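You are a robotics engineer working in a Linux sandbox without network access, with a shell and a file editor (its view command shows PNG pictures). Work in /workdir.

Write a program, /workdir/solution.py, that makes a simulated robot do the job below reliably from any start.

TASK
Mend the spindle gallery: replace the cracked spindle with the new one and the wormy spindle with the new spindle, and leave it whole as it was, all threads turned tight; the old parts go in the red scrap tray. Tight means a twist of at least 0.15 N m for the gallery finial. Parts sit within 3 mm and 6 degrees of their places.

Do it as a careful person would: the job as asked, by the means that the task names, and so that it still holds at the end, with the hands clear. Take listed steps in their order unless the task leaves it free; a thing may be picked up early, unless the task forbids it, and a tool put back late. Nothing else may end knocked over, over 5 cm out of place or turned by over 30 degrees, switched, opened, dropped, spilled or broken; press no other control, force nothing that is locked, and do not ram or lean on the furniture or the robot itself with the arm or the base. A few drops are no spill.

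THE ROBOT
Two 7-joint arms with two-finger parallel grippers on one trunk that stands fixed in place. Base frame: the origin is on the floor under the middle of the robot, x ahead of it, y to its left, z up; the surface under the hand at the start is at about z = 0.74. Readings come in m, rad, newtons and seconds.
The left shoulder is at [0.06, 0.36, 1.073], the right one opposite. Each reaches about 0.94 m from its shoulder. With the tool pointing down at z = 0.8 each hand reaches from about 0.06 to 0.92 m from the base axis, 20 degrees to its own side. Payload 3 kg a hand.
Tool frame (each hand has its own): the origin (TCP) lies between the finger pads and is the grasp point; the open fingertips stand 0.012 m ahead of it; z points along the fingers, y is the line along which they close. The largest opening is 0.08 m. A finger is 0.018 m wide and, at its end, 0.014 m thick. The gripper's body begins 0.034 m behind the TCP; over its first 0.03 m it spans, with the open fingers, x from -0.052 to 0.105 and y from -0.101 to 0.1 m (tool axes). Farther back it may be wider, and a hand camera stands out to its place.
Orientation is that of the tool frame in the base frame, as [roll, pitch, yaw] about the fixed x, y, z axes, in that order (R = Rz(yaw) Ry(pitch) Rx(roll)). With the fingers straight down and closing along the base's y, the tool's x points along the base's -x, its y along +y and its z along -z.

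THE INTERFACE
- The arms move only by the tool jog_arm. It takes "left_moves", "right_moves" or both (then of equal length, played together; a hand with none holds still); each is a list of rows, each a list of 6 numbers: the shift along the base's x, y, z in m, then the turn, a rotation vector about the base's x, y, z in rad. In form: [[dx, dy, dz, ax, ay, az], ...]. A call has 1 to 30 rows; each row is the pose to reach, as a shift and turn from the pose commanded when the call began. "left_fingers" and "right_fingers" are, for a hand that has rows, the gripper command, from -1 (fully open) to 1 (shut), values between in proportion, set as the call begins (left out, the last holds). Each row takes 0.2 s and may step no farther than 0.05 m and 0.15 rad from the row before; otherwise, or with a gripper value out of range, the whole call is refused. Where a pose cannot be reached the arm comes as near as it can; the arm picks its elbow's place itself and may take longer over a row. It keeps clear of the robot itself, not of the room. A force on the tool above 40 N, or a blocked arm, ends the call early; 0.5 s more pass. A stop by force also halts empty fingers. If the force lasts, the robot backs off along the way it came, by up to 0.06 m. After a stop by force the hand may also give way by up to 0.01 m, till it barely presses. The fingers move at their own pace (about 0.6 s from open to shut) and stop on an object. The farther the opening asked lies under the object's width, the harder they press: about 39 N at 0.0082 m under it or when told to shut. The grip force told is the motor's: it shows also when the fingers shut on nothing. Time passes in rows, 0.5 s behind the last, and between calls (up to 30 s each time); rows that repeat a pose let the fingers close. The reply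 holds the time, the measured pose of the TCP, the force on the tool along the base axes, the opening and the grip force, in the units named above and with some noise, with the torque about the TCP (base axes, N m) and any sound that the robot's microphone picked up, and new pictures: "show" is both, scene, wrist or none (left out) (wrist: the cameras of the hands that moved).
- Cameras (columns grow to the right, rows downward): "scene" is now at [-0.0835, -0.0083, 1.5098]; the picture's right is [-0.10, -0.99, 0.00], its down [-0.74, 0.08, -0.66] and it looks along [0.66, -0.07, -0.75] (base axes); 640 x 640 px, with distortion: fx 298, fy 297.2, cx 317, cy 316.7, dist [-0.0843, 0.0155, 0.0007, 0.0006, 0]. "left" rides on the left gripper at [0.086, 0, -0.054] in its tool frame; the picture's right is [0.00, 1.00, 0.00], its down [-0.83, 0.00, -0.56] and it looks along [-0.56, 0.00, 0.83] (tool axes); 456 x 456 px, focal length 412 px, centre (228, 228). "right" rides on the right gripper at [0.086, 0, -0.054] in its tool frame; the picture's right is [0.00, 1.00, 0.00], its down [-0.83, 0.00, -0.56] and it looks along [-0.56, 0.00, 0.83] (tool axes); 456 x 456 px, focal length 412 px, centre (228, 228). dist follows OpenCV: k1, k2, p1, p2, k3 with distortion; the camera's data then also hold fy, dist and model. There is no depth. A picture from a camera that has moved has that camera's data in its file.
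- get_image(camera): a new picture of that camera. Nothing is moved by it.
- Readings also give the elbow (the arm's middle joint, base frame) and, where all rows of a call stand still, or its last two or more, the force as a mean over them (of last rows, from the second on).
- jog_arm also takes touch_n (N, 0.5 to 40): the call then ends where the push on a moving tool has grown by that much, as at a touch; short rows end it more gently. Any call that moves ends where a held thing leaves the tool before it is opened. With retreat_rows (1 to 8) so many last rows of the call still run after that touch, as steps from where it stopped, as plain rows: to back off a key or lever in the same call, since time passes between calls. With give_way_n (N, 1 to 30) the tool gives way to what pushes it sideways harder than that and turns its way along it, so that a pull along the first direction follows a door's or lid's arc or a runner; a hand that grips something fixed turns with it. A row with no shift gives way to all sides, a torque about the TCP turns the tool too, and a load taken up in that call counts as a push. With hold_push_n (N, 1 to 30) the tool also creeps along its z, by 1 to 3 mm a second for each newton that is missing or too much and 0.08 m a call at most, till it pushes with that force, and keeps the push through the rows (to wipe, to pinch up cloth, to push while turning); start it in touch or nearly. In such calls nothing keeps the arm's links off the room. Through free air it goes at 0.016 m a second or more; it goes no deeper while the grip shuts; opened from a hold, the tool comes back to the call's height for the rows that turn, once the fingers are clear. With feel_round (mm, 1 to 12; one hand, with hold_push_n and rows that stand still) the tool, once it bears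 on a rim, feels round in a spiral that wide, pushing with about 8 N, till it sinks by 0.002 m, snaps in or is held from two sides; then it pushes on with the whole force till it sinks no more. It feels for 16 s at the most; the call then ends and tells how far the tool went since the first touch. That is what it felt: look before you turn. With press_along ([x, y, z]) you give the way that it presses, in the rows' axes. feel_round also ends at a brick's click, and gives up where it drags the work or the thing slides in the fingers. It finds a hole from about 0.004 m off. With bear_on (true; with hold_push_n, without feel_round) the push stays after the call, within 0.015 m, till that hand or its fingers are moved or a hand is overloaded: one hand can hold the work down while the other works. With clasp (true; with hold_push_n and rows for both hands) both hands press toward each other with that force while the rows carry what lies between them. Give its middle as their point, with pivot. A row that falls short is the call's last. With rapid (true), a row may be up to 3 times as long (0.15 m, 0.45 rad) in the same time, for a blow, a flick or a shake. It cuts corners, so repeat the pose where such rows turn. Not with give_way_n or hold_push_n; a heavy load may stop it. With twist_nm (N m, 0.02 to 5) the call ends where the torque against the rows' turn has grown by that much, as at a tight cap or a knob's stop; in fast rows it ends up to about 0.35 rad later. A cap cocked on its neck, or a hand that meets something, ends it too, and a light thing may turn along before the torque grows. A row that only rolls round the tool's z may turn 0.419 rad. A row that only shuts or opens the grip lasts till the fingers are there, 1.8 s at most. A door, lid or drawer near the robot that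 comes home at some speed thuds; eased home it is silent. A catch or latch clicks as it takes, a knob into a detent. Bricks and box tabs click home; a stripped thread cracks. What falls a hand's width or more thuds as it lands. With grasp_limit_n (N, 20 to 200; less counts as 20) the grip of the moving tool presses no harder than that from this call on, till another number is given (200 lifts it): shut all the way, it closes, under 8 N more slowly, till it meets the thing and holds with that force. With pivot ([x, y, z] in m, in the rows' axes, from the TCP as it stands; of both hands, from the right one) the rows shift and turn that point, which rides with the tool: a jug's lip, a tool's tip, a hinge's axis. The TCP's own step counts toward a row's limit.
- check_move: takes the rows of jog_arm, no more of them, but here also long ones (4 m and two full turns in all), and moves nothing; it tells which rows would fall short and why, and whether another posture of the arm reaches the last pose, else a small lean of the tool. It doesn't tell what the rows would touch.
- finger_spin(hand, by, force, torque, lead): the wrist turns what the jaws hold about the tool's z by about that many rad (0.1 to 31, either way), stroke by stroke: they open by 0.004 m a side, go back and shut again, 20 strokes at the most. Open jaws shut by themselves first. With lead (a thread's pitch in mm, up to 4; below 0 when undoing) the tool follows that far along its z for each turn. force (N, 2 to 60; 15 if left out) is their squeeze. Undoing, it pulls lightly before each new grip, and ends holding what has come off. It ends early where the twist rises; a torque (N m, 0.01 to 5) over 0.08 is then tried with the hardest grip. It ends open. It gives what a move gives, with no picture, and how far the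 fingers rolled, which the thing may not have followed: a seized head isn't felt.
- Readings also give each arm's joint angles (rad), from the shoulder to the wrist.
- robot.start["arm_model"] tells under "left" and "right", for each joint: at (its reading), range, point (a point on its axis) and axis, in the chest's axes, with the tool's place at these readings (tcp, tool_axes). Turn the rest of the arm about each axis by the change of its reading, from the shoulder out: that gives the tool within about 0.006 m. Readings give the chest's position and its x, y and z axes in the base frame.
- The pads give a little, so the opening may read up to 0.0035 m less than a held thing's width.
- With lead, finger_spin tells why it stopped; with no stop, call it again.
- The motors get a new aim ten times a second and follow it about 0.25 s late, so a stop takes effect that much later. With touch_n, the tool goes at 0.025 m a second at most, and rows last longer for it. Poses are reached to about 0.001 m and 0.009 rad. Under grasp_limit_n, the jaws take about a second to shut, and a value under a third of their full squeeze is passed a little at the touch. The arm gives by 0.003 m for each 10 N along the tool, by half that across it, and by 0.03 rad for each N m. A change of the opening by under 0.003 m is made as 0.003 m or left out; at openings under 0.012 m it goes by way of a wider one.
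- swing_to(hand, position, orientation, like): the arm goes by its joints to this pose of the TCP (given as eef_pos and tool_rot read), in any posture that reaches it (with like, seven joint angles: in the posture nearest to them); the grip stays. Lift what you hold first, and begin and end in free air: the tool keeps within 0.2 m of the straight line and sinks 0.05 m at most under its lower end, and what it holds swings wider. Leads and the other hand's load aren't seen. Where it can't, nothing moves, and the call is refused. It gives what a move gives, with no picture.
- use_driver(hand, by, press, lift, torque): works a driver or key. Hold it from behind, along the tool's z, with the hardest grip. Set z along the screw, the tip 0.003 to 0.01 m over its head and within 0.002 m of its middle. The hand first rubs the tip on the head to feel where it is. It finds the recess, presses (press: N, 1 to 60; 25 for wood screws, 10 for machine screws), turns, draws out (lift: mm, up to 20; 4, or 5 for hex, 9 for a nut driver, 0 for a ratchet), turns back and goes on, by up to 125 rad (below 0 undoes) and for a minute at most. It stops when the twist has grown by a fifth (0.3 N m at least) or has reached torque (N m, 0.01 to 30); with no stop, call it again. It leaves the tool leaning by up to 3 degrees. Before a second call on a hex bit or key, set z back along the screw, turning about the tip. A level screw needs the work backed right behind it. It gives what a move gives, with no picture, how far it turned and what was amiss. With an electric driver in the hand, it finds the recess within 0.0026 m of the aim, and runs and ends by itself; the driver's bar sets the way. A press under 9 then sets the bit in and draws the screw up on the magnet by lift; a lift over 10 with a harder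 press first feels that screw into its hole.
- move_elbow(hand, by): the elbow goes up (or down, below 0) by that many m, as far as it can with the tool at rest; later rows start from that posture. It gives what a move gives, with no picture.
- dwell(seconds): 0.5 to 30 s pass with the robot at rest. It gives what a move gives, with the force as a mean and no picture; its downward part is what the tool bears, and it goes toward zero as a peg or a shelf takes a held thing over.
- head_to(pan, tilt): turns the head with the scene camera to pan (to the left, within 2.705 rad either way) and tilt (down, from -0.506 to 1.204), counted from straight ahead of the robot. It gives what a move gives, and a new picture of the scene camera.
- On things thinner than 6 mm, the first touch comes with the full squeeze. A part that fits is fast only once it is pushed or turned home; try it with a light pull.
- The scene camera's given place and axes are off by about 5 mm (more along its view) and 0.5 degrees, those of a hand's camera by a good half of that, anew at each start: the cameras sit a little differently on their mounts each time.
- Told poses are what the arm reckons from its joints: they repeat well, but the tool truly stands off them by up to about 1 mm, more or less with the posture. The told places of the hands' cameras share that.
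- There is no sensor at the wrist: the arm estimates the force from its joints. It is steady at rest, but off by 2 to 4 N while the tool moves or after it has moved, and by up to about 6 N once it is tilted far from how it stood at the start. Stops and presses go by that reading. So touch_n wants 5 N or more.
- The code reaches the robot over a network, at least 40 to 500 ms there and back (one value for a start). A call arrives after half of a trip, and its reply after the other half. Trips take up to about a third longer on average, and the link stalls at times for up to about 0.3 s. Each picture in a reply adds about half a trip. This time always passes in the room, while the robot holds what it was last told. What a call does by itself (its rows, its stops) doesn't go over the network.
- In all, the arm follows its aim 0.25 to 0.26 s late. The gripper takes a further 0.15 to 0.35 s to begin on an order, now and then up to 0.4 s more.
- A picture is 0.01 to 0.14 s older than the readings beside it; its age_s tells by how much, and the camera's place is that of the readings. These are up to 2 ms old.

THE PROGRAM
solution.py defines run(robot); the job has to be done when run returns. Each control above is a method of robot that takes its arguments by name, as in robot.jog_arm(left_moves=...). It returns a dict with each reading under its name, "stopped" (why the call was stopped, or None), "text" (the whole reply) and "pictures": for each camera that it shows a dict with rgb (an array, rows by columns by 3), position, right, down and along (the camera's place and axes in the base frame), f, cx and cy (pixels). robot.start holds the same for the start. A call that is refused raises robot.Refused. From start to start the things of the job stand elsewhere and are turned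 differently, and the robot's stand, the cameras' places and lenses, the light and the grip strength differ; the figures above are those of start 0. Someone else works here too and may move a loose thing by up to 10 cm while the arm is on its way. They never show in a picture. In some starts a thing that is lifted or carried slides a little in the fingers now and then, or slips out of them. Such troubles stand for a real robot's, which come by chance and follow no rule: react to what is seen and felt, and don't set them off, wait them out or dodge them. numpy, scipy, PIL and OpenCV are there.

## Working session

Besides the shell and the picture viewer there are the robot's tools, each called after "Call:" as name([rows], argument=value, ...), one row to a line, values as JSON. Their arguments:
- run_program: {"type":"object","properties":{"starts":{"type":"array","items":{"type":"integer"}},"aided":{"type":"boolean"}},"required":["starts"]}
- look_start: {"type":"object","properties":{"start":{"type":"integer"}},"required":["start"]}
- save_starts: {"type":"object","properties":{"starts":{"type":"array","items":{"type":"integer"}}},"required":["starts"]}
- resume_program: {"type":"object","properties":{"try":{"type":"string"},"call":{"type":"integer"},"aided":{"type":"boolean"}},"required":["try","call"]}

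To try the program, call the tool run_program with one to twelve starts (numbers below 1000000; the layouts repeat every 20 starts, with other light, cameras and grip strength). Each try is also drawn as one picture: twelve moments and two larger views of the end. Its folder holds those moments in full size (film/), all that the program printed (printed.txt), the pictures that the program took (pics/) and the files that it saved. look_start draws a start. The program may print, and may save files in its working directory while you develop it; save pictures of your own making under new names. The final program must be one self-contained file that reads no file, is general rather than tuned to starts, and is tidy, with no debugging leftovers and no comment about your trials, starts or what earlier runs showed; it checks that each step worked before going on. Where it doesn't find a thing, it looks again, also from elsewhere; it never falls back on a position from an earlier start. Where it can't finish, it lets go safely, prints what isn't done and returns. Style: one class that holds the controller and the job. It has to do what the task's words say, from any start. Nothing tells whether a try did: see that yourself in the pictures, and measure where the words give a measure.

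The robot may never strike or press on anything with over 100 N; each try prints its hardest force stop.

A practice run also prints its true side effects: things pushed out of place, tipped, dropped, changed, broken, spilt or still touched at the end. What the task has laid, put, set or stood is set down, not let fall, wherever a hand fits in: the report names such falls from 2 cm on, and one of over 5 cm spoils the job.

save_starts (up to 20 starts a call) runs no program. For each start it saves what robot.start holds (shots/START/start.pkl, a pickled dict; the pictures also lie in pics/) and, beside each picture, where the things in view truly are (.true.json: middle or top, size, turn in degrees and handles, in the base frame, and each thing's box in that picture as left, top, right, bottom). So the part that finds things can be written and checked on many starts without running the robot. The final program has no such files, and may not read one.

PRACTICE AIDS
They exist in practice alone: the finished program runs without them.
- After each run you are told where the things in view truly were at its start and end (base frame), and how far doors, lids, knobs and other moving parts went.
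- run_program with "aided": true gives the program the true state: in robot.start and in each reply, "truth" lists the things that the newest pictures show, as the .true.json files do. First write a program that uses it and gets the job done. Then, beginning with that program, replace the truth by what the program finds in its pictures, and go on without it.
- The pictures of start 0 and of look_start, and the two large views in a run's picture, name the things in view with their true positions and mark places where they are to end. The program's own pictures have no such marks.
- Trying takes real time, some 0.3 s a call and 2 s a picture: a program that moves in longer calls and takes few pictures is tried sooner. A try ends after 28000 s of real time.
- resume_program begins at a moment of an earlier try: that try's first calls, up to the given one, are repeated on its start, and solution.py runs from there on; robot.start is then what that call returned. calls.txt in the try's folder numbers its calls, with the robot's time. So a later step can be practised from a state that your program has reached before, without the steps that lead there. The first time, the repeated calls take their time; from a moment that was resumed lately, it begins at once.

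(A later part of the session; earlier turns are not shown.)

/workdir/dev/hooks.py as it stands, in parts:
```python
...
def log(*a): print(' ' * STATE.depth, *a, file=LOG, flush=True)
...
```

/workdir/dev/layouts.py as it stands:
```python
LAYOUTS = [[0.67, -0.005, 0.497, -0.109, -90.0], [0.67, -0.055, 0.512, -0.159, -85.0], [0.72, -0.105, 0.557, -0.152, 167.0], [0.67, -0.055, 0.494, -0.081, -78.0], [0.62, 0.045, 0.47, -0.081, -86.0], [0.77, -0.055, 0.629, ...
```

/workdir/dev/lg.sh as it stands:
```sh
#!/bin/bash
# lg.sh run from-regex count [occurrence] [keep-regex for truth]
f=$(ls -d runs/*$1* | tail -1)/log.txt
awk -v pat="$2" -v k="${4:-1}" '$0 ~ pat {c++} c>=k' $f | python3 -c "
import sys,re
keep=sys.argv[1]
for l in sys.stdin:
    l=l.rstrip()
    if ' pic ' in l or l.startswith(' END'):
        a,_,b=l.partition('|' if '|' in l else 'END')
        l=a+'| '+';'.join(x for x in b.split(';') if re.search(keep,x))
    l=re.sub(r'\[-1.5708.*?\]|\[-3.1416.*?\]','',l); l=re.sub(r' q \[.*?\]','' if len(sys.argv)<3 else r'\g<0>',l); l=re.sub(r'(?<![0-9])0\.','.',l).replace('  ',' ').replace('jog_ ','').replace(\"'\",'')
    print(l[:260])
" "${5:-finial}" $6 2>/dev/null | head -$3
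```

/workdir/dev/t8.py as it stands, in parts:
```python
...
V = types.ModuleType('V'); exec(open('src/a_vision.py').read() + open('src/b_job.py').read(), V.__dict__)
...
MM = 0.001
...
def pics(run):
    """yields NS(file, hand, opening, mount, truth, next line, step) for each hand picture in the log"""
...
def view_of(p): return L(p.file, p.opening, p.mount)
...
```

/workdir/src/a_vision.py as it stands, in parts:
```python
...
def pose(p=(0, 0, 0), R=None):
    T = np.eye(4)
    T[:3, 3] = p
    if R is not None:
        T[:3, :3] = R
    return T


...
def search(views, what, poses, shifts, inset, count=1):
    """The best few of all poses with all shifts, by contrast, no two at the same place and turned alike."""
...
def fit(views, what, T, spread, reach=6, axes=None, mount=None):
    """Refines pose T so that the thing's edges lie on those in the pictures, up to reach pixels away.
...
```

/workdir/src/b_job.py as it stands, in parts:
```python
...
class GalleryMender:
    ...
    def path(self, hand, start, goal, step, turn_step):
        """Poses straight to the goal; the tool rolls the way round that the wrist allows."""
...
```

Call:
run_program(starts=[60,61,63,64,67,68,69,70], aided=true)

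```text
start 60: the program ran to its end; ended at 1117 s after 482 calls; force stops 1, the hardest at 57 N; side effects: gallery base was pushed out of place; gallery rail is still touched; gallery finial is still touched; picture: runs/019_start60/film.png
truly, at the start (base frame, m): spindle middle [0.515, 0.185, 0.808], turned -90.0 degrees; spindle middle [0.67, 0.047, 0.818], turned -90.0 degrees; spindle middle [0.515, 0.125, 0.808], turned -90.0 degrees; spindle middle [0.67, -0.107, 0.818], turned -90.0 degrees; top rail middle [0.67, -0.005, 0.869], turned -90.0 degrees; gallery finial middle [0.67, -0.005, 0.891], turned -90.0 degrees; cracked spindle middle [0.67, 0.097, 0.818], turned -90.0 degrees; wormy spindle middle [0.67, -0.057, 0.818], turned -90.0 degrees; scrap tray top [0.497, -0.109, 0.744], turned -90.0 degrees; red tape gun middle [0.614, 0.434, 0.769], turned 10.0 degrees; spindle gallery leaflet middle [0.837, -0.047, 0.873], turned -93.0 degrees; red scrap tray middle [0.497, -0.109, 0.757], turned -90.0 degrees; gallery base middle [0.67, -0.005, 0.817], turned -90.0 degrees
truly, at the end (base frame, m): spindle middle [0.515, 0.008, 0.841], turned -129.0 degrees; spindle middle [0.586, 0.084, 0.838], turned -129.0 degrees; spindle middle [0.62, 0.12, 0.836], turned -146.0 degrees; spindle middle [0.481, -0.029, 0.842], turned -141.0 degrees; top rail middle [0.552, 0.047, 0.89], turned -133.0 degrees; gallery finial middle [0.552, 0.048, 0.916], turned 52.0 degrees; cracked spindle middle [0.504, -0.093, 0.754], turned -150.0 degrees; wormy spindle middle [0.47, -0.133, 0.754], turned -166.0 degrees; scrap tray top [0.497, -0.109, 0.744], turned -90.0 degrees; gallery base middle [0.551, 0.046, 0.839], turned -133.0 degrees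; red scrap tray middle [0.497, -0.109, 0.757], turned -90.0 degrees; spindle gallery leaflet middle [0.837, -0.047, 0.873], turned -93.0 degrees; red tape gun middle [0.614, 0.434, 0.769], turned 10.0 degrees; brown carton right bottom flap middle [0.492, 0.655, 0.745], turned to -0.0 degrees (shut 90.0, open 0.0); brown carton back bottom flap middle [0.488, 0.685, 0.751], turned to 0.0 degrees (shut 90.0, open 0.0)
truly, parts that move: brown carton right bottom flap turns from 90 (shut) to 0 (open) degrees: -0 at the start, -0 to -0 on the way, -0 at the end; brown carton back bottom flap turns from 90 (shut) to 0 (open) degrees: 0 at the start, 0 to 0 on the way, 0 at the end
plan {'refit_finial': 0.09, 'refit_rail': 0.1, 'remove_rail': 0.37}
Setback: the top rail was not to be seen in the right hand.
Setback: the finial is not to be seen on its stud.
Setback: the finial is not to be seen on its stud.
Setback: the right hand did not get through (out of reach).
Setback: the scrap tray is not to be found.
Setback: the scrap tray is not to be found.
Setback: the scrap tray is not to be found.
Giving up: too many setbacks in one step.
The right hand stays where it is: the right hand did not get through (stopped in row 10 (right hand): the force on the tool passed its limit at 57 N (the readings are from after the stop); the commanded pose is now the measured one).
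Not done: the finial is not tight.

start 61: the program ran to its end; ended at 1133 s after 557 calls; force stops 0; side effects: none; picture: runs/019_start61/film.png
truly, at the start (base frame, m): spindle middle [0.515, 0.135, 0.808], turned -90.0 degrees; spindle middle [0.67, -0.003, 0.818], turned -90.0 degrees; spindle middle [0.515, 0.075, 0.808], turned -90.0 degrees; spindle middle [0.67, -0.157, 0.818], turned -90.0 degrees; top rail middle [0.67, -0.055, 0.869], turned -90.0 degrees; gallery finial middle [0.67, -0.055, 0.891], turned -90.0 degrees; cracked spindle middle [0.67, 0.047, 0.818], turned -90.0 degrees; wormy spindle middle [0.67, -0.107, 0.818], turned -90.0 degrees; scrap tray top [0.512, -0.159, 0.744], turned -85.0 degrees; red tape gun middle [0.614, 0.384, 0.769], turned 10.0 degrees; red scrap tray middle [0.512, -0.159, 0.757], turned -85.0 degrees; gallery base middle [0.67, -0.055, 0.817], turned -90.0 degrees
truly, at the end (base frame, m): spindle middle [0.669, -0.107, 0.818], turned -90.0 degrees; spindle middle [0.669, -0.004, 0.818], turned -90.0 degrees; spindle middle [0.67, 0.047, 0.818], turned -90.0 degrees; spindle middle [0.669, -0.158, 0.818], turned -90.0 degrees; top rail middle [0.586, -0.049, 0.747], turned -86.0 degrees; gallery finial middle [0.53, -0.016, 0.755], turned -106.0 degrees; cracked spindle middle [0.496, -0.137, 0.754], turned -25.0 degrees; wormy spindle middle [0.512, -0.182, 0.754], turned 156.0 degrees; scrap tray top [0.507, -0.159, 0.744], turned -85.0 degrees; red tape gun middle [0.614, 0.384, 0.769], turned 10.0 degrees; brown carton right bottom flap middle [0.493, 0.605, 0.745], turned to -0.0 degrees (shut 90.0, open 0.0); brown carton back bottom flap middle [0.489, 0.635, 0.751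], turned to 0.0 degrees (shut 90.0, open 0.0); red scrap tray middle [0.507, -0.159, 0.757], turned -85.0 degrees; brown carton back wall middle [0.58, 0.635, 0.751], turned to 178.0 degrees (shut 90.0, open 0.0)
truly, parts that move: brown carton right bottom flap turns from 90 (shut) to 0 (open) degrees: -0 at the start, -0 to -0 on the way, -0 at the end; brown carton back bottom flap turns from 90 (shut) to 0 (open) degrees: 0 at the start, 0 to 0 on the way, 0 at the end; brown carton right wall turns from 90 (shut) to 0 (open) degrees: 2 at the start, 2 to 2 on the way, 2 at the end; brown carton back wall turns from 90 (shut) to 0 (open) degrees: 178 at the start, 178 to 178 on the way, 178 at the end
plan {'refit_rail': 0.68, 'remove_finial': 0.24, 'refit_finial': 0.14}
Setback: the top rail was not to be seen in the right hand.
Setback: the top rail is not to be found.
Setback: the top rail is not to be found.
Setback: the top rail is not to be found.
Setback: the top rail is not to be found.
Setback: the top rail is not to be found.
Giving up: too many setbacks in one step.
Not done: the finial is not tight; the top rail is not back on.

start 63: the program ran to its end; ended at 1073 s after 472 calls; force stops 0; side effects: none; picture: runs/019_start63/film.png
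truly, at the start (base frame, m): spindle middle [0.515, 0.135, 0.808], turned -90.0 degrees; spindle middle [0.67, -0.003, 0.818], turned -90.0 degrees; spindle middle [0.515, 0.075, 0.808], turned -90.0 degrees; spindle middle [0.67, -0.157, 0.818], turned -90.0 degrees; top rail middle [0.67, -0.055, 0.869], turned -90.0 degrees; gallery finial middle [0.67, -0.055, 0.891], turned -90.0 degrees; cracked spindle middle [0.67, 0.047, 0.818], turned -90.0 degrees; wormy spindle middle [0.67, -0.107, 0.818], turned -90.0 degrees; scrap tray top [0.495, -0.081, 0.744], turned -78.0 degrees; red tape gun middle [0.614, 0.384, 0.769], turned 10.0 degrees; spindle gallery leaflet middle [0.863, -0.001, 0.873], turned -97.0 degrees; gallery base middle [0.67, -0.055, 0.817], turned -90.0 degrees; red scrap tray middle [0.495, -0.081, 0.757], turned -78.0 degrees
truly, at the end (base frame, m): spindle middle [0.67, -0.107, 0.818], turned -83.0 degrees; spindle middle [0.671, -0.003, 0.818], turned -90.0 degrees; spindle middle [0.671, 0.047, 0.818], turned -88.0 degrees; spindle middle [0.669, -0.157, 0.818], turned -89.0 degrees; top rail middle [0.67, -0.056, 0.869], turned -90.0 degrees; gallery finial middle [0.67, -0.055, 0.891], turned 31.0 degrees; cracked spindle middle [0.47, -0.124, 0.754], turned -139.0 degrees; wormy spindle middle [0.502, -0.081, 0.75], turned 42.0 degrees; scrap tray top [0.447, -0.137, 0.744], turned -48.0 degrees; red tape gun middle [0.614, 0.384, 0.769], turned 10.0 degrees; brown carton right bottom flap middle [0.492, 0.605, 0.745], turned to -0.0 degrees (shut 90.0, open 0.0); brown carton back bottom flap middle [0.488, 0.635, 0.751], turned to 0.0 degrees (shut 90.0, open 0.0); brown carton right wall middle [0.58, 0.605, 0.745], turned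 to 2.0 degrees (shut 90.0, open 0.0); brown carton back wall middle [0.58, 0.635, 0.751], turned to 178.0 degrees (shut 90.0, open 0.0); red scrap tray middle [0.447, -0.137, 0.757], turned -48.0 degrees
truly, parts that move: brown carton right bottom flap turns from 90 (shut) to 0 (open) degrees: -0 at the start, -0 to -0 on the way, -0 at the end; brown carton back bottom flap turns from 90 (shut) to 0 (open) degrees: 0 at the start, 0 to 0 on the way, 0 at the end; brown carton right wall turns from 90 (shut) to 0 (open) degrees: 2 at the start, 2 to 2 on the way, 2 at the end; brown carton back wall turns from 90 (shut) to 0 (open) degrees: 178 at the start, 178 to 178 on the way, 178 at the end
plan {'scrap_spindle102': 0.06, 'scrap_spindle-52': 0.08, 'fit_spindle102': 0.23}
Setback: the tray is no longer where it was seen.
Setback: the finial is no longer where it was seen.
The gallery is mended.

start 64: the program ran to its end; ended at 796 s after 368 calls; force stops 0; side effects: none; picture: runs/019_start64/film.png
truly, at the start (base frame, m): spindle middle [0.465, 0.235, 0.808], turned -90.0 degrees; spindle middle [0.62, 0.097, 0.818], turned -90.0 degrees; spindle middle [0.465, 0.175, 0.808], turned -90.0 degrees; spindle middle [0.62, -0.057, 0.818], turned -90.0 degrees; top rail middle [0.62, 0.045, 0.869], turned -90.0 degrees; gallery finial middle [0.62, 0.045, 0.891], turned -90.0 degrees; cracked spindle middle [0.62, 0.147, 0.818], turned -90.0 degrees; wormy spindle middle [0.62, -0.007, 0.818], turned -90.0 degrees; scrap tray top [0.47, -0.081, 0.744], turned -86.0 degrees; red scrap tray middle [0.47, -0.081, 0.757], turned -86.0 degrees; gallery base middle [0.62, 0.045, 0.817], turned -90.0 degrees; red tape gun middle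 [0.564, 0.484, 0.769], turned 10.0 degrees
truly, at the end (base frame, m): spindle middle [0.539, 0.075, 0.75], turned 2.0 degrees; spindle middle [0.62, 0.146, 0.818], turned -90.0 degrees; spindle middle [0.62, -0.057, 0.818], turned -90.0 degrees; top rail middle [0.62, -0.364, 0.747], turned -91.0 degrees; gallery finial middle [0.481, 0.066, 0.755], turned 134.0 degrees; cracked spindle middle [0.459, -0.108, 0.754], turned -146.0 degrees; wormy spindle middle [0.466, -0.06, 0.754], turned 49.0 degrees; scrap tray top [0.47, -0.081, 0.744], turned -86.0 degrees; gallery base middle [0.62, 0.045, 0.817], turned -90.0 degrees; red scrap tray middle [0.47, -0.081, 0.757], turned -86.0 degrees; spindle gallery leaflet middle [0.886, 0.025, 0.873], turned -79.0 degrees
plan {'remove_rail': 0.45, 'fit_spindle-52': 0.12, 'refit_rail': 0.55}
Setback: there is no free place for the new spindle.
Setback: there is no free place for the new spindle.
Setback: there is no free place for the new spindle.
Setback: there is no free place for the new spindle.
Setback: there is no free place for the new spindle.
Setback: there is no free place for the new spindle.
Giving up: too many setbacks in one step.
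The left hand stays where it is: there is no free place for the new spindle.
Not done: the wormy spindle is not replaced; the finial is not tight; the top rail is not back on.

start 67: the program ran to its end; ended at 1211 s after 642 calls; force stops 0; side effects: none; picture: runs/019_start67/film.png
truly, at the start (base frame, m): spindle middle [0.515, 0.135, 0.808], turned -90.0 degrees; spindle middle [0.67, -0.003, 0.818], turned -90.0 degrees; spindle middle [0.515, 0.075, 0.808], turned -90.0 degrees; spindle middle [0.67, -0.157, 0.818], turned -90.0 degrees; top rail middle [0.67, -0.055, 0.869], turned -90.0 degrees; gallery finial middle [0.67, -0.055, 0.891], turned -90.0 degrees; cracked spindle middle [0.67, 0.047, 0.818], turned -90.0 degrees; wormy spindle middle [0.67, -0.107, 0.818], turned -90.0 degrees; scrap tray top [0.506, -0.134, 0.744], turned -103.0 degrees; red scrap tray middle [0.506, -0.134, 0.757], turned -103.0 degrees; gallery base middle [0.67, -0.055, 0.817], turned -90.0 degrees; red tape gun middle [0.614, 0.384, 0.769], turned 10.0 degrees
truly, at the end (base frame, m): spindle middle [0.671, -0.107, 0.818], turned -90.0 degrees; spindle middle [0.671, -0.003, 0.818], turned -90.0 degrees; spindle middle [0.671, 0.047, 0.818], turned -89.0 degrees; spindle middle [0.67, -0.157, 0.818], turned -90.0 degrees; top rail middle [0.576, -0.116, 0.757], turned -99.0 degrees; gallery finial middle [0.47, 0.006, 0.755], turned -143.0 degrees; cracked spindle middle [0.48, -0.117, 0.754], turned -40.0 degrees; wormy spindle middle [0.509, -0.155, 0.754], turned -40.0 degrees; scrap tray top [0.495, -0.134, 0.744], turned -99.0 degrees; red tape gun middle [0.614, 0.384, 0.769], turned 10.0 degrees; brown carton right bottom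 flap middle [0.492, 0.605, 0.745], turned to -0.0 degrees (shut 90.0, open 0.0); brown carton back bottom flap middle [0.488, 0.635, 0.751], turned to 0.0 degrees (shut 90.0, open 0.0); brown carton back wall middle [0.58, 0.635, 0.751], turned to 178.0 degrees (shut 90.0, open 0.0)
truly, parts that move: brown carton right bottom flap turns from 90 (shut) to 0 (open) degrees: -0 at the start, -0 to -0 on the way, -0 at the end; brown carton back bottom flap turns from 90 (shut) to 0 (open) degrees: 0 at the start, 0 to 0 on the way, 0 at the end; brown carton back wall turns from 90 (shut) to 0 (open) degrees: 178 at the start, 178 to 178 on the way, 178 at the end
plan {'scrap_spindle-52': 0.11, 'fit_spindle102': 0.22, 'refit_rail': 0.62}
Setback: the scrap tray is not to be found.
Setback: the scrap tray is not to be found.
Setback: the scrap tray is not to be found.
Setback: the scrap tray is not to be found.
Setback: the wormy spindle is not to be found.
Setback: the top rail was not to be seen in the right hand.
CRASH AttributeError("'NoneType' object has no attribute 'goal'")

start 68: the program ran to its end; ended at 692 s after 289 calls; force stops 0; side effects: none; picture: runs/019_start68/film.png
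truly, at the start (base frame, m): spindle middle [0.465, 0.135, 0.808], turned -90.0 degrees; spindle middle [0.62, -0.003, 0.818], turned -90.0 degrees; spindle middle [0.465, 0.075, 0.808], turned -90.0 degrees; spindle middle [0.62, -0.157, 0.818], turned -90.0 degrees; top rail middle [0.62, -0.055, 0.869], turned -90.0 degrees; gallery finial middle [0.62, -0.055, 0.891], turned -90.0 degrees; cracked spindle middle [0.62, 0.047, 0.818], turned -90.0 degrees; wormy spindle middle [0.62, -0.107, 0.818], turned -90.0 degrees; scrap tray top [0.451, -0.178, 0.744], turned -84.0 degrees; gallery base middle [0.62, -0.055, 0.817], turned -90.0 degrees; red tape gun middle [0.564, 0.384, 0.769], turned 10.0 degrees; red scrap tray middle [0.451, -0.178, 0.757], turned -84.0 degrees
truly, at the end (base frame, m): spindle middle [0.465, 0.135, 0.808], turned -90.0 degrees; spindle middle [0.62, -0.003, 0.818], turned -91.0 degrees; spindle middle [0.525, -0.001, 0.75], turned -146.0 degrees; spindle middle [0.62, -0.157, 0.818], turned -91.0 degrees; top rail middle [0.62, -0.605, 0.747], turned -90.0 degrees; gallery finial middle [0.479, -0.035, 0.755], turned 44.0 degrees; cracked spindle middle [0.466, -0.146, 0.754], turned -130.0 degrees; wormy spindle middle [0.62, -0.107, 0.818], turned -91.0 degrees; scrap tray top [0.451, -0.178, 0.744], turned -84.0 degrees; gallery base middle [0.619, -0.055, 0.817], turned -90.0 degrees; spindle gallery leaflet middle [0.869, -0.079, 0.873], turned -86.0 degrees; red scrap tray middle [0.451, -0.178, 0.757], turned -84.0 degrees; red tape gun middle [0.564, 0.384, 0.769], turned 10.0 degrees
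truly, parts that move: brown carton right bottom flap turns from 90 (shut) to 0 (open) degrees: -0 at the start, -0 to -0 on the way, -0 at the end; brown carton back bottom flap turns from 90 (shut) to 0 (open) degrees: 0 at the start, 0 to 0 on the way, 0 at the end; brown carton back wall turns from 90 (shut) to 0 (open) degrees: 178 at the start, 178 to 178 on the way, 178 at the end
plan {'fit_spindle102': 0.08, 'scrap_spindle102': 0.15, 'scrap_spindle-52': 0.2}
Setback: there is no free place for the new spindle.
Setback: there is no free place for the new spindle.
Setback: there is no free place for the new spindle.
Setback: there is no free place for the new spindle.
Setback: there is no free place for the new spindle.
Setback: there is no free place for the new spindle.
Giving up: too many setbacks in one step.
The left hand stays where it is: there is no free place for the new spindle.
Not done: the cracked spindle is not replaced; the wormy spindle is not in the tray; the wormy spindle is not replaced; the finial is not tight; the top rail is not back on.

start 69: the program ran to its end; ended at 1393 s after 529 calls; force stops 1, the hardest at 44 N; side effects: none; picture: runs/019_start69/film.png
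truly, at the start (base frame, m): spindle middle [0.565, 0.135, 0.808], turned -90.0 degrees; spindle middle [0.72, -0.003, 0.818], turned -90.0 degrees; spindle middle [0.565, 0.075, 0.808], turned -90.0 degrees; spindle middle [0.72, -0.157, 0.818], turned -90.0 degrees; top rail middle [0.72, -0.055, 0.869], turned -90.0 degrees; gallery finial middle [0.72, -0.055, 0.891], turned -90.0 degrees; cracked spindle middle [0.72, 0.047, 0.818], turned -90.0 degrees; wormy spindle middle [0.72, -0.107, 0.818], turned -90.0 degrees; scrap tray top [0.579, -0.225, 0.744], turned -79.0 degrees; red scrap tray middle [0.579, -0.225, 0.757], turned -79.0 degrees; red tape gun middle [0.664, 0.384, 0.769], turned 10.0 degrees; gallery base middle [0.72, -0.055, 0.817], turned -90.0 degrees
truly, at the end (base frame, m): spindle middle [0.719, -0.107, 0.818], turned -101.0 degrees; spindle middle [0.721, -0.002, 0.818], turned -93.0 degrees; spindle middle [0.72, 0.047, 0.818], turned -107.0 degrees; spindle middle [0.719, -0.156, 0.818], turned -105.0 degrees; top rail middle [0.72, -0.054, 0.869], turned -90.0 degrees; gallery finial middle [0.72, -0.055, 0.891], turned -29.0 degrees; cracked spindle middle [0.579, -0.218, 0.754], turned 134.0 degrees; wormy spindle middle [0.569, -0.186, 0.754], turned 131.0 degrees; scrap tray top [0.579, -0.225, 0.744], turned -79.0 degrees; brown carton right bottom flap middle [0.543, 0.605, 0.745], turned to -0.0 degrees (shut 90.0, open 0.0); red tape gun middle [0.664, 0.384, 0.769], turned 10.0 degrees; red scrap tray middle [0.579, -0.225, 0.757], turned -79.0 degrees; brown carton back bottom flap middle [0.539, 0.635, 0.751], turned to 0.0 degrees (shut 90.0, open 0.0)
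truly, parts that move: brown carton right bottom flap turns from 90 (shut) to 0 (open) degrees: -0 at the start, -0 to -0 on the way, -0 at the end; brown carton back bottom flap turns from 90 (shut) to 0 (open) degrees: 0 at the start, 0 to 0 on the way, 0 at the end
plan {'remove_finial': 0.06, 'refit_finial': 0.18, 'remove_rail': 0.55}
Setback: the top rail was not to be seen in the right hand.
Setback: the finial is no longer where it was seen.
Setback: the right hand did not get through (stopped in row 1 (right hand): the force on the tool passed its limit at 44 N (the readings are from after the stop); the commanded pose is now the measured one).
Setback: the finial is not to be seen on its stud.
The gallery is mended.

start 70: the program ran to its end; ended at 599 s after 259 calls; force stops 0; side effects: none; picture: runs/019_start70/film.png
truly, at the start (base frame, m): spindle middle [0.465, 0.185, 0.808], turned -90.0 degrees; spindle middle [0.62, 0.047, 0.818], turned -90.0 degrees; spindle middle [0.465, 0.125, 0.808], turned -90.0 degrees; spindle middle [0.62, -0.107, 0.818], turned -90.0 degrees; top rail middle [0.62, -0.005, 0.869], turned -90.0 degrees; gallery finial middle [0.62, -0.005, 0.891], turned -90.0 degrees; cracked spindle middle [0.62, 0.097, 0.818], turned -90.0 degrees; wormy spindle middle [0.62, -0.057, 0.818], turned -90.0 degrees; scrap tray top [0.456, -0.154, 0.744], turned -75.0 degrees; red tape gun middle [0.564, 0.434, 0.769], turned 10.0 degrees; gallery base middle [0.62, -0.005, 0.817], turned -90.0 degrees; red scrap tray middle [0.456, -0.154, 0.757], turned -75.0 degrees; spindle gallery leaflet middle [0.911, 0.11, 0.873], turned -89.0 degrees
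truly, at the end (base frame, m): spindle middle [0.465, 0.185, 0.808], turned -90.0 degrees; spindle middle [0.619, 0.047, 0.818], turned -90.0 degrees; spindle middle [0.55, 0.122, 0.762], turned 104.0 degrees; spindle middle [0.62, -0.107, 0.818], turned -90.0 degrees; top rail middle [0.62, -0.557, 0.747], turned -90.0 degrees; cracked spindle middle [0.448, -0.162, 0.754], turned -180.0 degrees; wormy spindle middle [0.62, -0.057, 0.818], turned -90.0 degrees; scrap tray top [0.456, -0.154, 0.744], turned -75.0 degrees; red scrap tray middle [0.456, -0.154, 0.757], turned -75.0 degrees; gallery base middle [0.619, -0.005, 0.817], turned -90.0 degrees
truly, parts that move: brown carton right bottom flap turns from 90 (shut) to 0 (open) degrees: -0 at the start, -0 to -0 on the way, -0 at the end; brown carton back bottom flap turns from 90 (shut) to 0 (open) degrees: 0 at the start, 0 to 0 on the way, 0 at the end; brown carton right wall turns from 90 (shut) to 0 (open) degrees: 2 at the start, 2 to 2 on the way, 2 at the end
plan {'remove_finial': 0.06, 'fit_spindle102': 0.11, 'refit_rail': 0.39}
Setback: the new spindle did not meet the table.
Setback: the new spindle did not meet the table.
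Setback: the new spindle did not meet the table.
Setback: the new spindle did not meet the table.
Setback: the new spindle did not meet the table.
Setback: the new spindle did not meet the table.
Giving up: too many setbacks in one step.
The left hand stays where it is: the new spindle did not meet the table.
Not done: the cracked spindle is not replaced; the wormy spindle is not in the tray; the wormy spindle is not replaced; the finial is not tight; the top rail is not back on.
```

```bash
cd /workdir; ls -d runs/019*; dev/lg.sh 019_start60 '> refit_finial' 400 1 finial | grep -v '^ *fit\|pic ' | grep -n 'DROP\|XX\|> \|< \|fing\|!!' | cut -c1-210 | head -60
```

```text
runs/019_start60
runs/019_start61
runs/019_start63
runs/019_start64
runs/019_start67
runs/019_start68
runs/019_start69
runs/019_start70
1: > refit_finial
2: > track_finial
3: > seek_tray right
4:  > seek right scrap tray red <[ .4971 -.1103 .7404] h-.2 t.0> 
5:   #314 690.7s r n22 -> [.4851, -.0817, 1.001] [3.046, -.061, -2.164] F [-.9, 2.4, .8] Tz -.04 o .05 .0
6:   #315 692.9s r n8 -> [.419, -.1105, 1.0289] [-3.14, -.147, 3.136] F [.5, .6, .1] Tz .04 o .05 .2
7:  < locate <[ .497 -.1085 .7404] h-.3 t.0> s.59 c.74
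8:  < seek <[ .497 -.1085 .7404] h-.3 t.0>
9: > start_finial
10:  > hold right finial
11:  > pick_up right finial
12:   > park right
13:    #317 695.4s r n8 -> [.4194, -.4106, 1.1002] [3.14, -.005, -3.138] F [1.3, .2, -.1] Tz -.1 o .05 .2
14:   > plan_grip right finial <[.53  .0366 .7416] h90.0 t.0>
15:   < plan <[.53  .0366 .7556] h-90.0 t180.0> cost .18 lean -.00 open .037 [.  .  .014]
16:    #319 696.7s r n1 {right_fingers: .07499999999999984} -> [.4199, -.41, 1.1002] [-3.14, -.005, -3.138] F [1.3, -.1, .5] Tz -.21 o .0371 .1
17:    #320 699.9s r n13 -> [.5292, .0372, .9225] [3.136, -.003, -1.566] F [.1, -1.0, .2] Tz -.01 o .0371 .1
18:    #321 701.1s r n3 -> [.5306, .0371, .8059] [-3.138, .005, -1.569] F [.4, .0, .4] Tz -.12 o .0371 .0
19:    #323 703.8s r n6 {touch_n: 7} -> [.5324, .0363, .7552] [-3.14, -.002, -1.576] F [.4, .9, -.4] Tz -.03 o .0371 .2
20:    #324 704.6s r n1 -> [.5327, .0365, .7562] [-3.14, -.002, -1.567] F [.3, .9, -.3] Tz -.15 o .0371 .1
21:    #325 705.4s r n1 -> [.5325, .0374, .7551] [-3.14, -.002, -1.567] F [.1, .8, -.2] Tz -.12 o .0371 .0
22:    #326 706.1s r n1 -> [.5326, .0373, .7552] [-3.14, -.002, -1.567] F [.2, .7, -.1] Tz -.12 o .0371 .0
23:    #327 706.9s r n1 -> [.5328, .0362, .7565] [-3.14, -.002, -1.567] F [.6, .7, -.1] Tz -.1 o .0371 .0
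24:    #328 707.6s r n1 -> [.5324, .0374, .7548] [-3.14, -.002, -1.567] F [.4, .1, .1] Tz -.08 o .0371 .0
25:   > grasp right finial <[.0004 .0001 .0132] h-179.8 t179.9>
26:    #329 708.8s r n1 {right_fingers: 1.0, grasp_limit_n: 200} -> [.5323, .0376, .7548] [-3.141, -.002, -1.567] F [.5, .1, .1] Tz -.08 o .0252 34.2
27:    #330 710.8s r n7 {touch_n: 20} -> [.5323, .0372, .7853] [-3.14, -.002, -1.567] F [.3, .5, -2.5] Tz -.03 o .0252 34.0
28:  DROP finial <[.5322 .0364 .7921] h90.0 t.0>
29:   #333 715.1s r n3 -> [.5318, .0377, .8449] [-3.14, -.002, -1.567] F [1.0, 1.1, .0] Tz -.14 o .0381 .0
30:   #334 716.7s dwel r n0 {seconds: 1.0} -> [.5318, .0377, .8449] [-3.14, -.002, -1.567] F [1.0, 1.1, .0] Tz -.15 o .0381 .1
31:   #335 717.5s r n1 -> [.5329, .0378, .8458] [-3.14, -.002, -1.567] F [.8, .9, .2] Tz -.03 o .0381 .0
32:   #336 720.6s r n13 -> [.6702, -.0037, .9191] [3.136, -.005, 3.141] F [.6, .4, .1] Tz .0 o .0381 .1
33:   #337 721.4s r n1 -> [.67, -.0027, .904] [-3.138, .004, -3.14] F [.3, .0, .6] Tz -.12 o .0381 .1
34:   #338 722.1s r n1 -> [.6705, -.0032, .9034] [-3.138, -.003, -3.133] F [.9, -.1, .5] Tz -.12 o .0381 .1
35:   #339 722.9s r n1 -> [.6704, -.0033, .9028] [-3.138, -.005, -3.133] F [.9, -.2, .4] Tz -.06 o .0381 .0
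36:   #340 725.5s r n10 {touch_n: 5} -> [.6699, -.0036, .8888] [-3.138, -.005, -3.133] F [.0, -.4, 1.0] Tz -.02 o .0381 .2
37:   #342 726.4s r n1 -> [.6698, -.0041, .9138] [-3.138, -.003, -3.134] F [1.5, .3, -.9] Tz -.04 o .0381 .0
38:  > hold right finial
39:   #343 727.1s r n1 -> [.6704, -.0026, .9137] [-3.138, -.005, -3.133] F [.6, .1, -.3] Tz -.17 o .0381 .1
40:   #344 727.9s r n1 -> [.6698, -.0032, .897] [-3.138, -.003, -3.133] F [.4, .9, -.5] Tz .03 o .0381 .0
41:   #345 728.7s r n1 -> [.6704, -.0032, .8969] [-3.138, -.005, -3.133] F [-.3, .5, -.6] Tz .07 o .0381 .0
42:   #346 731.0s r n10 {touch_n: 5} -> [.6705, -.0036, .8888] [-3.138, -.003, -3.133] F [-1.2, -.2, 1.8] Tz -.1 o .0381 .0 !! stopped in row 9 (right hand): the force on the tool changed by as much as was aske
43:  #348 791.9s fing r n0 {by: 31, force: 15, torque: .3, lead: 1.0} -> [.6703, -.0048, .8887] [-3.14, -.014, 2.236] F [.7, .4, -.5] Tz .04 o .0122 .0 !! fingers rolled: 6.458 strokes: 9
44: > centre_on_finial
45:   #350 792.9s r n1 -> [.6693, -.0038, .8925] [3.142, -.002, 2.236] F [.0, -.3, -.2] Tz -.13 o .0122 .1
46:   #351 793.7s r n1 -> [.67, -.0025, .8928] [3.141, -.002, 2.238] F [-.3, -.2, .5] Tz -.05 o .0122 .1
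47:   #352 794.5s r n1 -> [.67, -.0033, .8942] [3.141, -.002, 2.238] F [-.1, .3, .7] Tz -.06 o .0122 .0
48:   #353 795.2s r n1 -> [.6693, -.0034, .8926] [-3.141, -.002, 2.236] F [.4, -.1, .7] Tz .09 o .0122 .0
49:   #354 796.0s r n1 -> [.6693, -.0032, .8925] [3.142, -.002, 2.237] F [.3, -.1, .7] Tz .02 o .0122 .1
50: < centre_on_finial .0045
51:  #355 858.1s fing r n0 {by: 31, force: 15, torque: .3, lead: 1.0} -> [.6699, -.0052, .8919] [3.136, -.014, 2.101] F [-.1, -.2, -.4] Tz -.09 o .0119 .0 !! fingers rolled: 8.395 strokes: 8
52: > centre_on_finial
53:   #357 859.9s r n1 {right_fingers: .0} -> [.6699, -.0052, .8918] [3.136, -.014, 2.101] F [.0, -.3, -.3] Tz -.1 o .0401 .0
54:  XX centre_on_finial the finial is not to be seen on its stud
55:  #358 861.6s r n4 {touch_n: 20} -> [.6694, -.0045, .9214] [-3.141, -.007, 2.093] F [.6, .9, -.3] Tz -.07 o .0401 .1
56: > refit_finial
57: > track_finial
58:  > find right finial
59:  > look_round right [ .6697 -.0032 .7404]
60:    #359 863.3s r n1 {right_fingers: -1.0} -> [.6694, -.0044, .9214] [-3.141, -.007, 2.093] F [.7, 1.0, -.5] Tz -.07 o .0799 .0
```

```bash
cd /workdir && grep -h -A3 'left the tool' runs/017_*/log.txt | grep -v pic | sed 's/ q \[[^]]*\]//' | cut -c1-260 | head -12
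```

```text
     #111 395.0s jog_ l n3  -> [0.6694, 0.0464, 0.9859] [3.14, 0.702, 3.138] F [-1.0, -0.1, -0.4] Tz -0.2 o 0.0 27.3 !! stopped in row 3 (left hand): the held thing left the tool; the commanded pose is now the measured one
   XX lay_in_tray the cracked spindle slipped out of the left hand
   #112 397.2s jog_ l n4 {'touch_n': 20} -> [0.6688, 0.0462, 1.0159] [-3.141, 0.703, 3.138] F [-1.1, -0.8, 0.2] Tz -0.25 o 0.0 25.7
 > scrap_spindle cracked spindle 102
--
    #110 397.8s jog_ r n14  -> [0.6689, -0.605, 0.9226] [-3.138, 0.002, -1.569] F [0.7, 0.6, -0.7] Tz 0.13 o 0.0238 0.1 !! heard: thud stopped in row 14 (right hand): the held thing left the tool; the commanded pose is now the measured one
  XX lift_rail the right hand met something (stopped in row 14 (right hand): the held thing left the tool; the commanded pose is now the measured one)
 Traceback (most recent call last):
  File "solution.py", line 1207, in run
    try: STATE.job.run()
--
RuntimeError: the right hand met something (stopped in row 14 (right hand): the held thing left the tool; the commanded pose is now the measured one)
```

```bash
cd /workdir && dev/lg.sh 019_start60 '#346 ' 14 1 xx | grep 'fit\|< ' | cut -c1-120; dev/lg.sh 019_start60 '#359 ' 500 1 'finial|base' | grep  'DROP\|XX\|> [a-z]\|< [a-z]\|fing \|!!\|pic' | cut -c1-200 | awk '/pic/{if(++n%4)next}1' | head -48
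```

```text
   fit gold <[ .6701 -.0037 .882 ] h.3 t.1> s.00 c-.00
   fit gold <[ .6698 -.0032 .8767] h.1 t.0> s.05 c.00
   fit gold <[ .6697 -.0032 .8782] h.1 t.0> s.11 c.00
   fit gold <[ .6698 -.0032 .8805] h.1 t.0> s.37 c.00
   fit gold <[ .6698 -.0032 .8819] h.1 t.0> s.32 c.00
    #362 867.7s r n11 -> [.5761, .068, 1.0415] [3.115, .03, 2.428] F [-.2, -.4, .0] Tz -.07 o .0799 .1 !! right hand out of reach, approached as far as the arm can: row 7 (row 7: joint 1 at its end (1
    #364 868.6s r n7 -> [.5794, .0657, 1.0424] [3.124, .019, 2.451] F [.5, .2, .0] Tz -.02 o .0799 .0 !! right hand out of reach, approached as far as the arm can: row 1 (row 1: joint 1 at its end (1 
    #367 pic right | finial [.533, .035, .755] y57 t0; base [.67, -.005, .817] y-90 t0
  < look_round [4]
    fit gold <[.5305 .0364 .739 ] h.2 t7.6> s.37 c.48
    fit gold <[.5319 .0365 .7416] h.0 t1.6> s.77 c.49
    fit gold <[.531 .0399 .7403] h-60.0 t44.4> s.29 c.37
    fit gold <[.5305 .0395 .7427] h-60.0 t45.5> s.51 c.37
    fit gold <[.5368 .0296 .7444] h120.2 t82.4> s.26 c.34
    fit gold <[.5363 .0292 .7448] h120.2 t82.7> s.42 c.35
    fit gold <[.5273 .0384 .7505] h149.9 t115.5> s.35 c.43
    fit gold <[.5282 .039 .7492] h149.7 t117.1> s.51 c.41
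    fit gold <[.8101 .0335 .8337] h-.0 t3.3> s.18 c.17
    fit gold <[.81  .0352 .8355] h-.0 t4.1> s.39 c.09
    fit gold <[.7979 .0536 .8429] h-60.2 t50.6> s.20 c.25
    fit gold <[.7976 .0525 .845 ] h-60.2 t50.9> s.34 c.12
    fit gold <[.8239 .0552 .8512] h57.3 t90.8> s.24 c.25
    fit gold <[.8238 .0554 .8536] h-119.4 t88.5> s.51 c.08
    fit gold <[.8204 .0545 .8617] h60.2 t111.3> s.27 c.25
    fit gold <[.8219 .0544 .8621] h60.2 t111.3> s.49 c.18
  < find <[.5319 .0365 .7416] h.0 t.0>
 > seek_tray right
  > seek right scrap tray red <[ .497 -.1085 .7404] h-.3 t.0> 
  < locate <[ .4976 -.1083 .7404] h-.4 t.0> s.68 c.77
  < seek <[ .4976 -.1083 .7404] h-.4 t.0>
 > start_finial
  > hold right finial
   > park right
   > plan_grip right finial <[.5319 .0365 .7416] h.0 t.0>
   < plan <[.5319 .0365 .7556] h-90.0 t180.0> cost .18 lean -.00 open .037 [.  .  .014]
    fit gold <[.532 .0358 .7409] h-.0 t.3> s.79 c.76
   > grasp right finial <[-.0001 -.0002 .0141] h179.9 t179.9>
   #385 905.4s r n10 {touch_n: 5} -> [.6704, -.004, .8975] [-3.136, .003, -3.142] F [.3, 1.5, -.6] Tz -.13 o .0252 33.6 !! stopped in row 8 (right hand): the force on the tool changed by as much as wa
   #386 pic right | finial [.67, -.004, .897] y-33 t0; base [.67, -.004, .817] y-90 t0
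   fit gold <[ .6717 -.004  .8821] h.1 t.6> s.17 c.70
  > hold right finial
   #391 910.0s r n10 {touch_n: 5} -> [.6686, -.0032, .9075] [-3.135, -.005, -3.142] F [-.2, -.6, -.5] Tz -.04 o .0248 33.7 !! stopped in row 4 (right hand): the force on the tool changed by as much as
   fit gold <[ .6704 -.0031 .8821] h.1 t.5> s.01 c.07
  #393 973.4s fing r n0 {by: 31, force: 15, torque: .3, lead: 1.0} -> [.6677, -.0057, .908] [-3.126, -.005, 1.558] F [.4, -.2, -.4] Tz -.16 o .0394 .1 !! fingers rolled: 17.279 strokes: 7
 > centre_on_finial
   fit gold <[ .6701 -.0033 .8765] h.1 t.2> s.30 c.06
   fit gold <[ .6699 -.0033 .8791] h.1 t.1> s.28 c.14
   fit gold <[ .6699 -.0032 .8792] h.1 t.1> s.28 c.14
   fit gold <[ .6698 -.0032 .8822] h.1 t.0> s.25 c.19
  XX centre_on_finial the finial is not to be seen on its stud
 > refit_finial
 > track_finial
  > find right finial
```

```bash
cd /workdir && echo TRUE centre fits; for f in runs/017_*/log.txt runs/019_start6[39]/log.txt; do awk '/> centre_on_finial/{on=1;b=""} on&&/fit gold/{s=$(NF-1)" "$NF; if(s>b)b=s} /< centre_on_finial/{on=0; printf "%s|", b}' $f; done | tr '|' '\n' | sort | awk '{print}' | (head -8; echo ...; tail -2) | tr '\n' ';'; echo; echo start fits; grep -h -B1 -A0 'fing .*by.: 31' runs/017_*/log.txt runs/019_start6[39]/log.txt | grep 'fit gold' | awk '{print $(NF-1), $NF}' | sort | tr '\n' ';'
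```

```text
TRUE centre fits
s0.38 c0.00;s0.47 c0.00;s0.50 c0.00;s0.54 c0.68;s0.55 c0.76;s0.56 c0.56;s0.57 c0.53;s0.57 c0.55;...;
start fits
s0.00 c0.00;s0.24 c0.75;s0.50 c0.81;
```

```bash
cd /workdir && dev/lg.sh 019_start60 '#383 ' 14 1 'finial' | cut -c1-170; dev/lg.sh 019_start60 '#393 ' 400 1 'finial|base' | grep  'XX\|> [a-z]\|< [a-z]\|!!\|pic' | grep -v 'out of reach, app' | cut -c1-190 | awk '/pic/{if(++n%3)next}1' | head -30; for f in runs/01[579]_*/log.txt; do awk '/> centre_on_finial/{on=1;b=""} on&&/fit gold/{s=$(NF-1)" "$NF; if(s>b)b=s} /< centre_on_finial/{on=0; print b}' $f; done | sort -k2 | head -14 | tr '\n' ';'; grep -h -B2 'fing .*by.: 31' runs/01[57]_*/log.txt | grep 'fit gold' | awk '{print $(NF-1), $NF}' | sort | tr '\n' ';'
```

```text
   #383 902.5s r n1 -> [.6701, -.0038, .9039] [3.14, -.005, 3.133] F [.3, .5, -1.7] Tz -.11 o .0252 34.0
   #384 903.3s r n1 -> [.6697, -.003, .9037] [-3.135, .003, 3.141] F [.3, .9, -1.8] Tz -.03 o .0252 34.1
   #385 905.4s r n10 {touch_n: 5} -> [.6704, -.004, .8975] [-3.136, .003, -3.142] F [.3, 1.5, -.6] Tz -.13 o .0252 33.6 !! stopped in row 8 (right hand): the force on the
   #386 pic right | finial [.67, -.004, .897] y-33 t0
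   fit gold <[ .6717 -.004  .8821] h.1 t.6> s.17 c.70
   #387 906.3s r n1 -> [.6693, -.0031, .9234] [-3.135, .004, -3.141] F [.7, .2, -1.3] Tz .04 o .0252 34.2
  > hold right finial
   #388 907.1s r n1 -> [.6684, -.003, .9231] [3.138, -.005, -3.141] F [.2, .5, -1.3] Tz .03 o .0252 34.1
   #389 907.8s r n1 -> [.6684, -.0035, .9061] [-3.136, -.005, -3.142] F [-1.0, -.8, 2.3] Tz -.06 o .0248 34.1
   #390 908.6s r n1 -> [.6684, -.0034, .9061] [-3.135, -.005, -3.142] F [-.6, -.6, 3.2] Tz -.06 o .0248 34.0
   #391 910.0s r n10 {touch_n: 5} -> [.6686, -.0032, .9075] [-3.135, -.005, -3.142] F [-.2, -.6, -.5] Tz -.04 o .0248 33.7 !! stopped in row 4 (right hand): the force on 
   #392 pic right | finial [.669, -.004, .907] y-33 t1
   fit gold <[ .6704 -.0031 .8821] h.1 t.5> s.01 c.07
  #393 973.4s fing r n0 {by: 31, force: 15, torque: .3, lead: 1.0} -> [.6677, -.0057, .908] [-3.126, -.005, 1.558] F [.4, -.2, -.4] Tz -.16 o .0394 .1 !! fingers rolled: 
  #393 973.4s fing r n0 {by: 31, force: 15, torque: .3, lead: 1.0} -> [.6677, -.0057, .908] [-3.126, -.005, 1.558] F [.4, -.2, -.4] Tz -.16 o .0394 .1 !! fingers rolled: 17.279 strokes: 7
 > centre_on_finial
   fit gold <[ .6701 -.0033 .8765] h.1 t.2> s.30 c.06
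   fit gold <[ .6699 -.0033 .8791] h.1 t.1> s.28 c.14
   fit gold <[ .6699 -.0032 .8792] h.1 t.1> s.28 c.14
   fit gold <[ .6698 -.0032 .8822] h.1 t.0> s.25 c.19
  XX centre_on_finial the finial is not to be seen on its stud
 > refit_finial
 > track_finial
  > find right finial
  > look_round right [ .6697 -.0032 .7404]
    #401 pic right | finial [.67, -.008, .903] y73 t3; base [.67, -.004, .826] y-90 t3
  < look_round [4]
    fit gold <[ .6695 -.006  .8874] h.0 t1.6> s.43 c.59
    fit gold <[ .6697 -.0058 .8893] h-.0 t2.4> s.76 c.59
    fit gold <[ .6704 -.0128 .8905] h90.0 t43.6> s.27 c.38
    fit gold <[ .6712 -.013  .8903] h90.1 t42.2> s.40 c.38
    fit gold <[.665 .0012 .8991] h106.3 t91.8> s.28 c.38
    fit gold <[.6655 .0007 .898 ] h89.5 t90.5> s.43 c.39
    fit gold <[ .6627 -.0067 .9011] h180.0 t112.2> s.33 c.48
    fit gold <[ .6624 -.0061 .9003] h-179.9 t114.2> s.48 c.45
  < find <[ .6697 -.0058 .8893] h.0 t.0>
 > seek_tray right
  > seek right scrap tray red <[ .4976 -.1083 .7404] h-.4 t.0> 
   #407 pic right | finial [.67, -.008, .903] y73 t3; base [.67, -.004, .826] y-90 t3
  < locate <[ .4982 -.1082 .7404] h-.2 t.0> s.61 c.78
  < seek <[ .4982 -.1082 .7404] h-.2 t.0>
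 > start_finial
  > hold right finial
   > park right
s0.37 c0.00;s0.38 c0.00;s0.47 c0.00;s0.50 c0.00;s0.60 c0.00;s0.62 c0.51;s0.53 c0.52;s0.58 c0.52;s0.57 c0.53;s0.59 c0.54;s0.65 c0.54;s0.57 c0.55;s0.68 c0.55;s0.71 c0.55;s0.16 c0.75;s0.31 c0.79;s0.32 c0.78;s0.36 c0.71;s0.37 c0.75;s0.38 c0.85;s0.40 c0.86;s0.42 c0.85;
```

```bash
cd /workdir && dev/lg.sh 019_start69 '> refit_finial' 900 1 'finial|base' | grep -B7 -A3 '44 N' | head -12 | cut -c1-230; dev/lg.sh 019_start67 '> scrap_spindle wormy' 300 1 'wormy|tray' | grep 'XX\|DROP\|> [a-z]\|< [a-z]' | head -24 | cut -c1-150
```

```text
   fit gold <[ .7186 -.055  .8771] h.2 t.0> s.52 c.00
   fit gold <[ .7187 -.0549 .879 ] h.2 t.0> s.24 c.00
   fit gold <[ .7187 -.055  .8815] h.2 t.0> s.30 c.00
   #441 1093.1s r n1 -> [.7186, -.0554, .8948] [-3.138, .002, 2.862] F [-1.4, -2.1, 11.4] Tz .01 o .0 .0
   #442 1094.1s r n1 -> [.7198, -.0552, .8949] [-3.14, .007, 2.862] F [-2.9, -4.7, 19.5] Tz -.03 o .0 .0
   #443 1095.1s r n1 -> [.7195, -.0552, .8948] [-3.141, .002, 2.869] F [-4.4, -5.7, 27.0] Tz .04 o .0 .1
   #444 1096.1s r n1 -> [.7198, -.0551, .8948] [3.139, .005, 2.869] F [-5.7, -7.2, 34.9] Tz .04 o .0 .1
   #445 1097.3s r n1 -> [.7209, -.0552, .8945] [3.134, .007, 2.863] F [.2, -.9, 4.9] Tz .07 o .0 .0 !! stops so far: 1, the hardest at 44 N stopped in row 1 (right hand): the force on the tool passed its limit at 44 N (the reading
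  XX centre_on_finial the right hand did not get through (stopped in row 1 (right hand): the force on the tool passed its limit at 44 N (the readings are from after the stop); the commanded pose is now the measured one)
  #446 1099.3s r n4 {touch_n: 20} -> [.7207, -.055, .9244] [3.134, .007, 2.863] F [1.1, .3, .8] Tz -.2 o .0 .0 !! stops so far: 1, the hardest at 44 N
 > refit_finial
 > track_finial
 > scrap_spindle wormy spindle -52
  > seek_tray left
  > seek left scrap tray red <[ .5054 -.1344 .7397] h-12.6 t.0> 
   < locate <[ .5055 -.1341 .7397] h-12.6 t.0> s.62 c.74
  < seek <[ .5055 -.1341 .7397] h-12.6 t.0>
  > draw_spindle wormy spindle <[ .6695 -.1076 .7739] h-.1 t.0> <[ .5695 -.0919 .7999] h-.1 t.0> (.7, .6)
  > park left
  > stance [2] [2]
  < stance <[.  .  .083] h180.0 t139.9>
  < locate <[ .6688 -.1076 .7735] h-.1 t.2> s.89 c.77
  > grasp left wormy spindle <[.  .  .083] h180.0 t139.9>
  DROP wormy spindle <[ .6088 -.0973 .7969] h-.3 t.5>
  > lay_in_tray
  > measure_load left ns
    fit wood <[ .5691 -.0924 .7989] h-.2 t.6> s.31 c.11
    fit wood <[ .5802 -.0924 .7863] h-.1 t13.5> s.31 c.22
    fit wood <[ .5749 -.0923 .7909] h-.1 t12.9> s.30 c.21
    fit wood <[ .5528 -.093  .801 ] h-.2 t22.5> s.30 c.13
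    fit wood <[ .5864 -.0929 .7916] h-.1 t13.9> s.26 c.05
    fit wood <[ .5842 -.0926 .79 ] h-.1 t13.5> s.25 c.07
    fit wood <[ .5828 -.0925 .7886] h-.1 t13.1> s.31 c.08
    fit wood <[ .5805 -.0926 .7878] h-.1 t12.6> s.28 c.12
    fit wood <[ .5802 -.0924 .7863] h-.1 t12.9> s.30 c.24
    fit wood <[ .5796 -.0919 .785 ] h-.1 t14.2> s.31 c.15
```

```bash
cd /workdir && cat > dev/t13.py <<'EOF'
exec(open('dev/t8.py').read())
for run in sorted(glob.glob('runs/01[579]_*')):
    if not os.path.exists(run + '/log.txt'): continue
    for p in pics(run):
        if p.steps[-1:] != ['start_finial']: continue
        tr = [t for t in p.truth if 'finial' in t[0]]
        m = re.search(r'<\[(.*?)\]', p.next)
        if not tr or not m: continue
        v = view_of(p); T0 = V.pose(np.array(m[1].split(), float)); tool = v.tool
        out = []
        for reach in (4, 6):
            f = V.fit([v], V.FINIAL, T0, [2 * MM, 0.3 * MM, 0.1 * MM, 0, 0.03, 0], reach, axes=tool)
            out.append('%+.1f s%.2f' % ((f.T[0, 3] - tr[0][1][0]) * 1e3, f.support))
        print(run[5:], p.call, 'tint %+.1f' % ((T0[0, 3] - tr[0][1][0]) * 1e3), p.next.split()[-1], out, p.file.split('/')[-1])
EOF
sed -i '1a import os' dev/t13.py; python3 dev/t13.py
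```

```text
017_start43 277 tint +1.2 c0.85 ['+0.7 s0.70', '+0.7 s0.68'] 308_right.png
017_start46 278 tint +2.2 c0.75 ['+1.5 s0.86', '+1.5 s0.86'] 311_right.png
017_start49 312 tint +1.0 c0.86 ['+0.6 s0.83', '+0.6 s0.83'] 345_right.png
017_start50 268 tint +1.4 c0.78 ['+0.7 s0.86', '+0.7 s0.85'] 301_right.png
017_start54 271 tint +1.1 c0.75 ['+1.1 s0.64', '+1.1 s0.64'] 302_right.png
017_start55 290 tint +0.3 c0.71 ['+1.6 s0.68', '+1.6 s0.68'] 322_right.png
017_start56 276 tint +1.3 c0.85 ['+1.0 s0.88', '+1.0 s0.88'] 309_right.png
017_start57 286 tint -0.3 c0.79 ['-1.1 s0.60', '-1.1 s0.60'] 317_right.png
```

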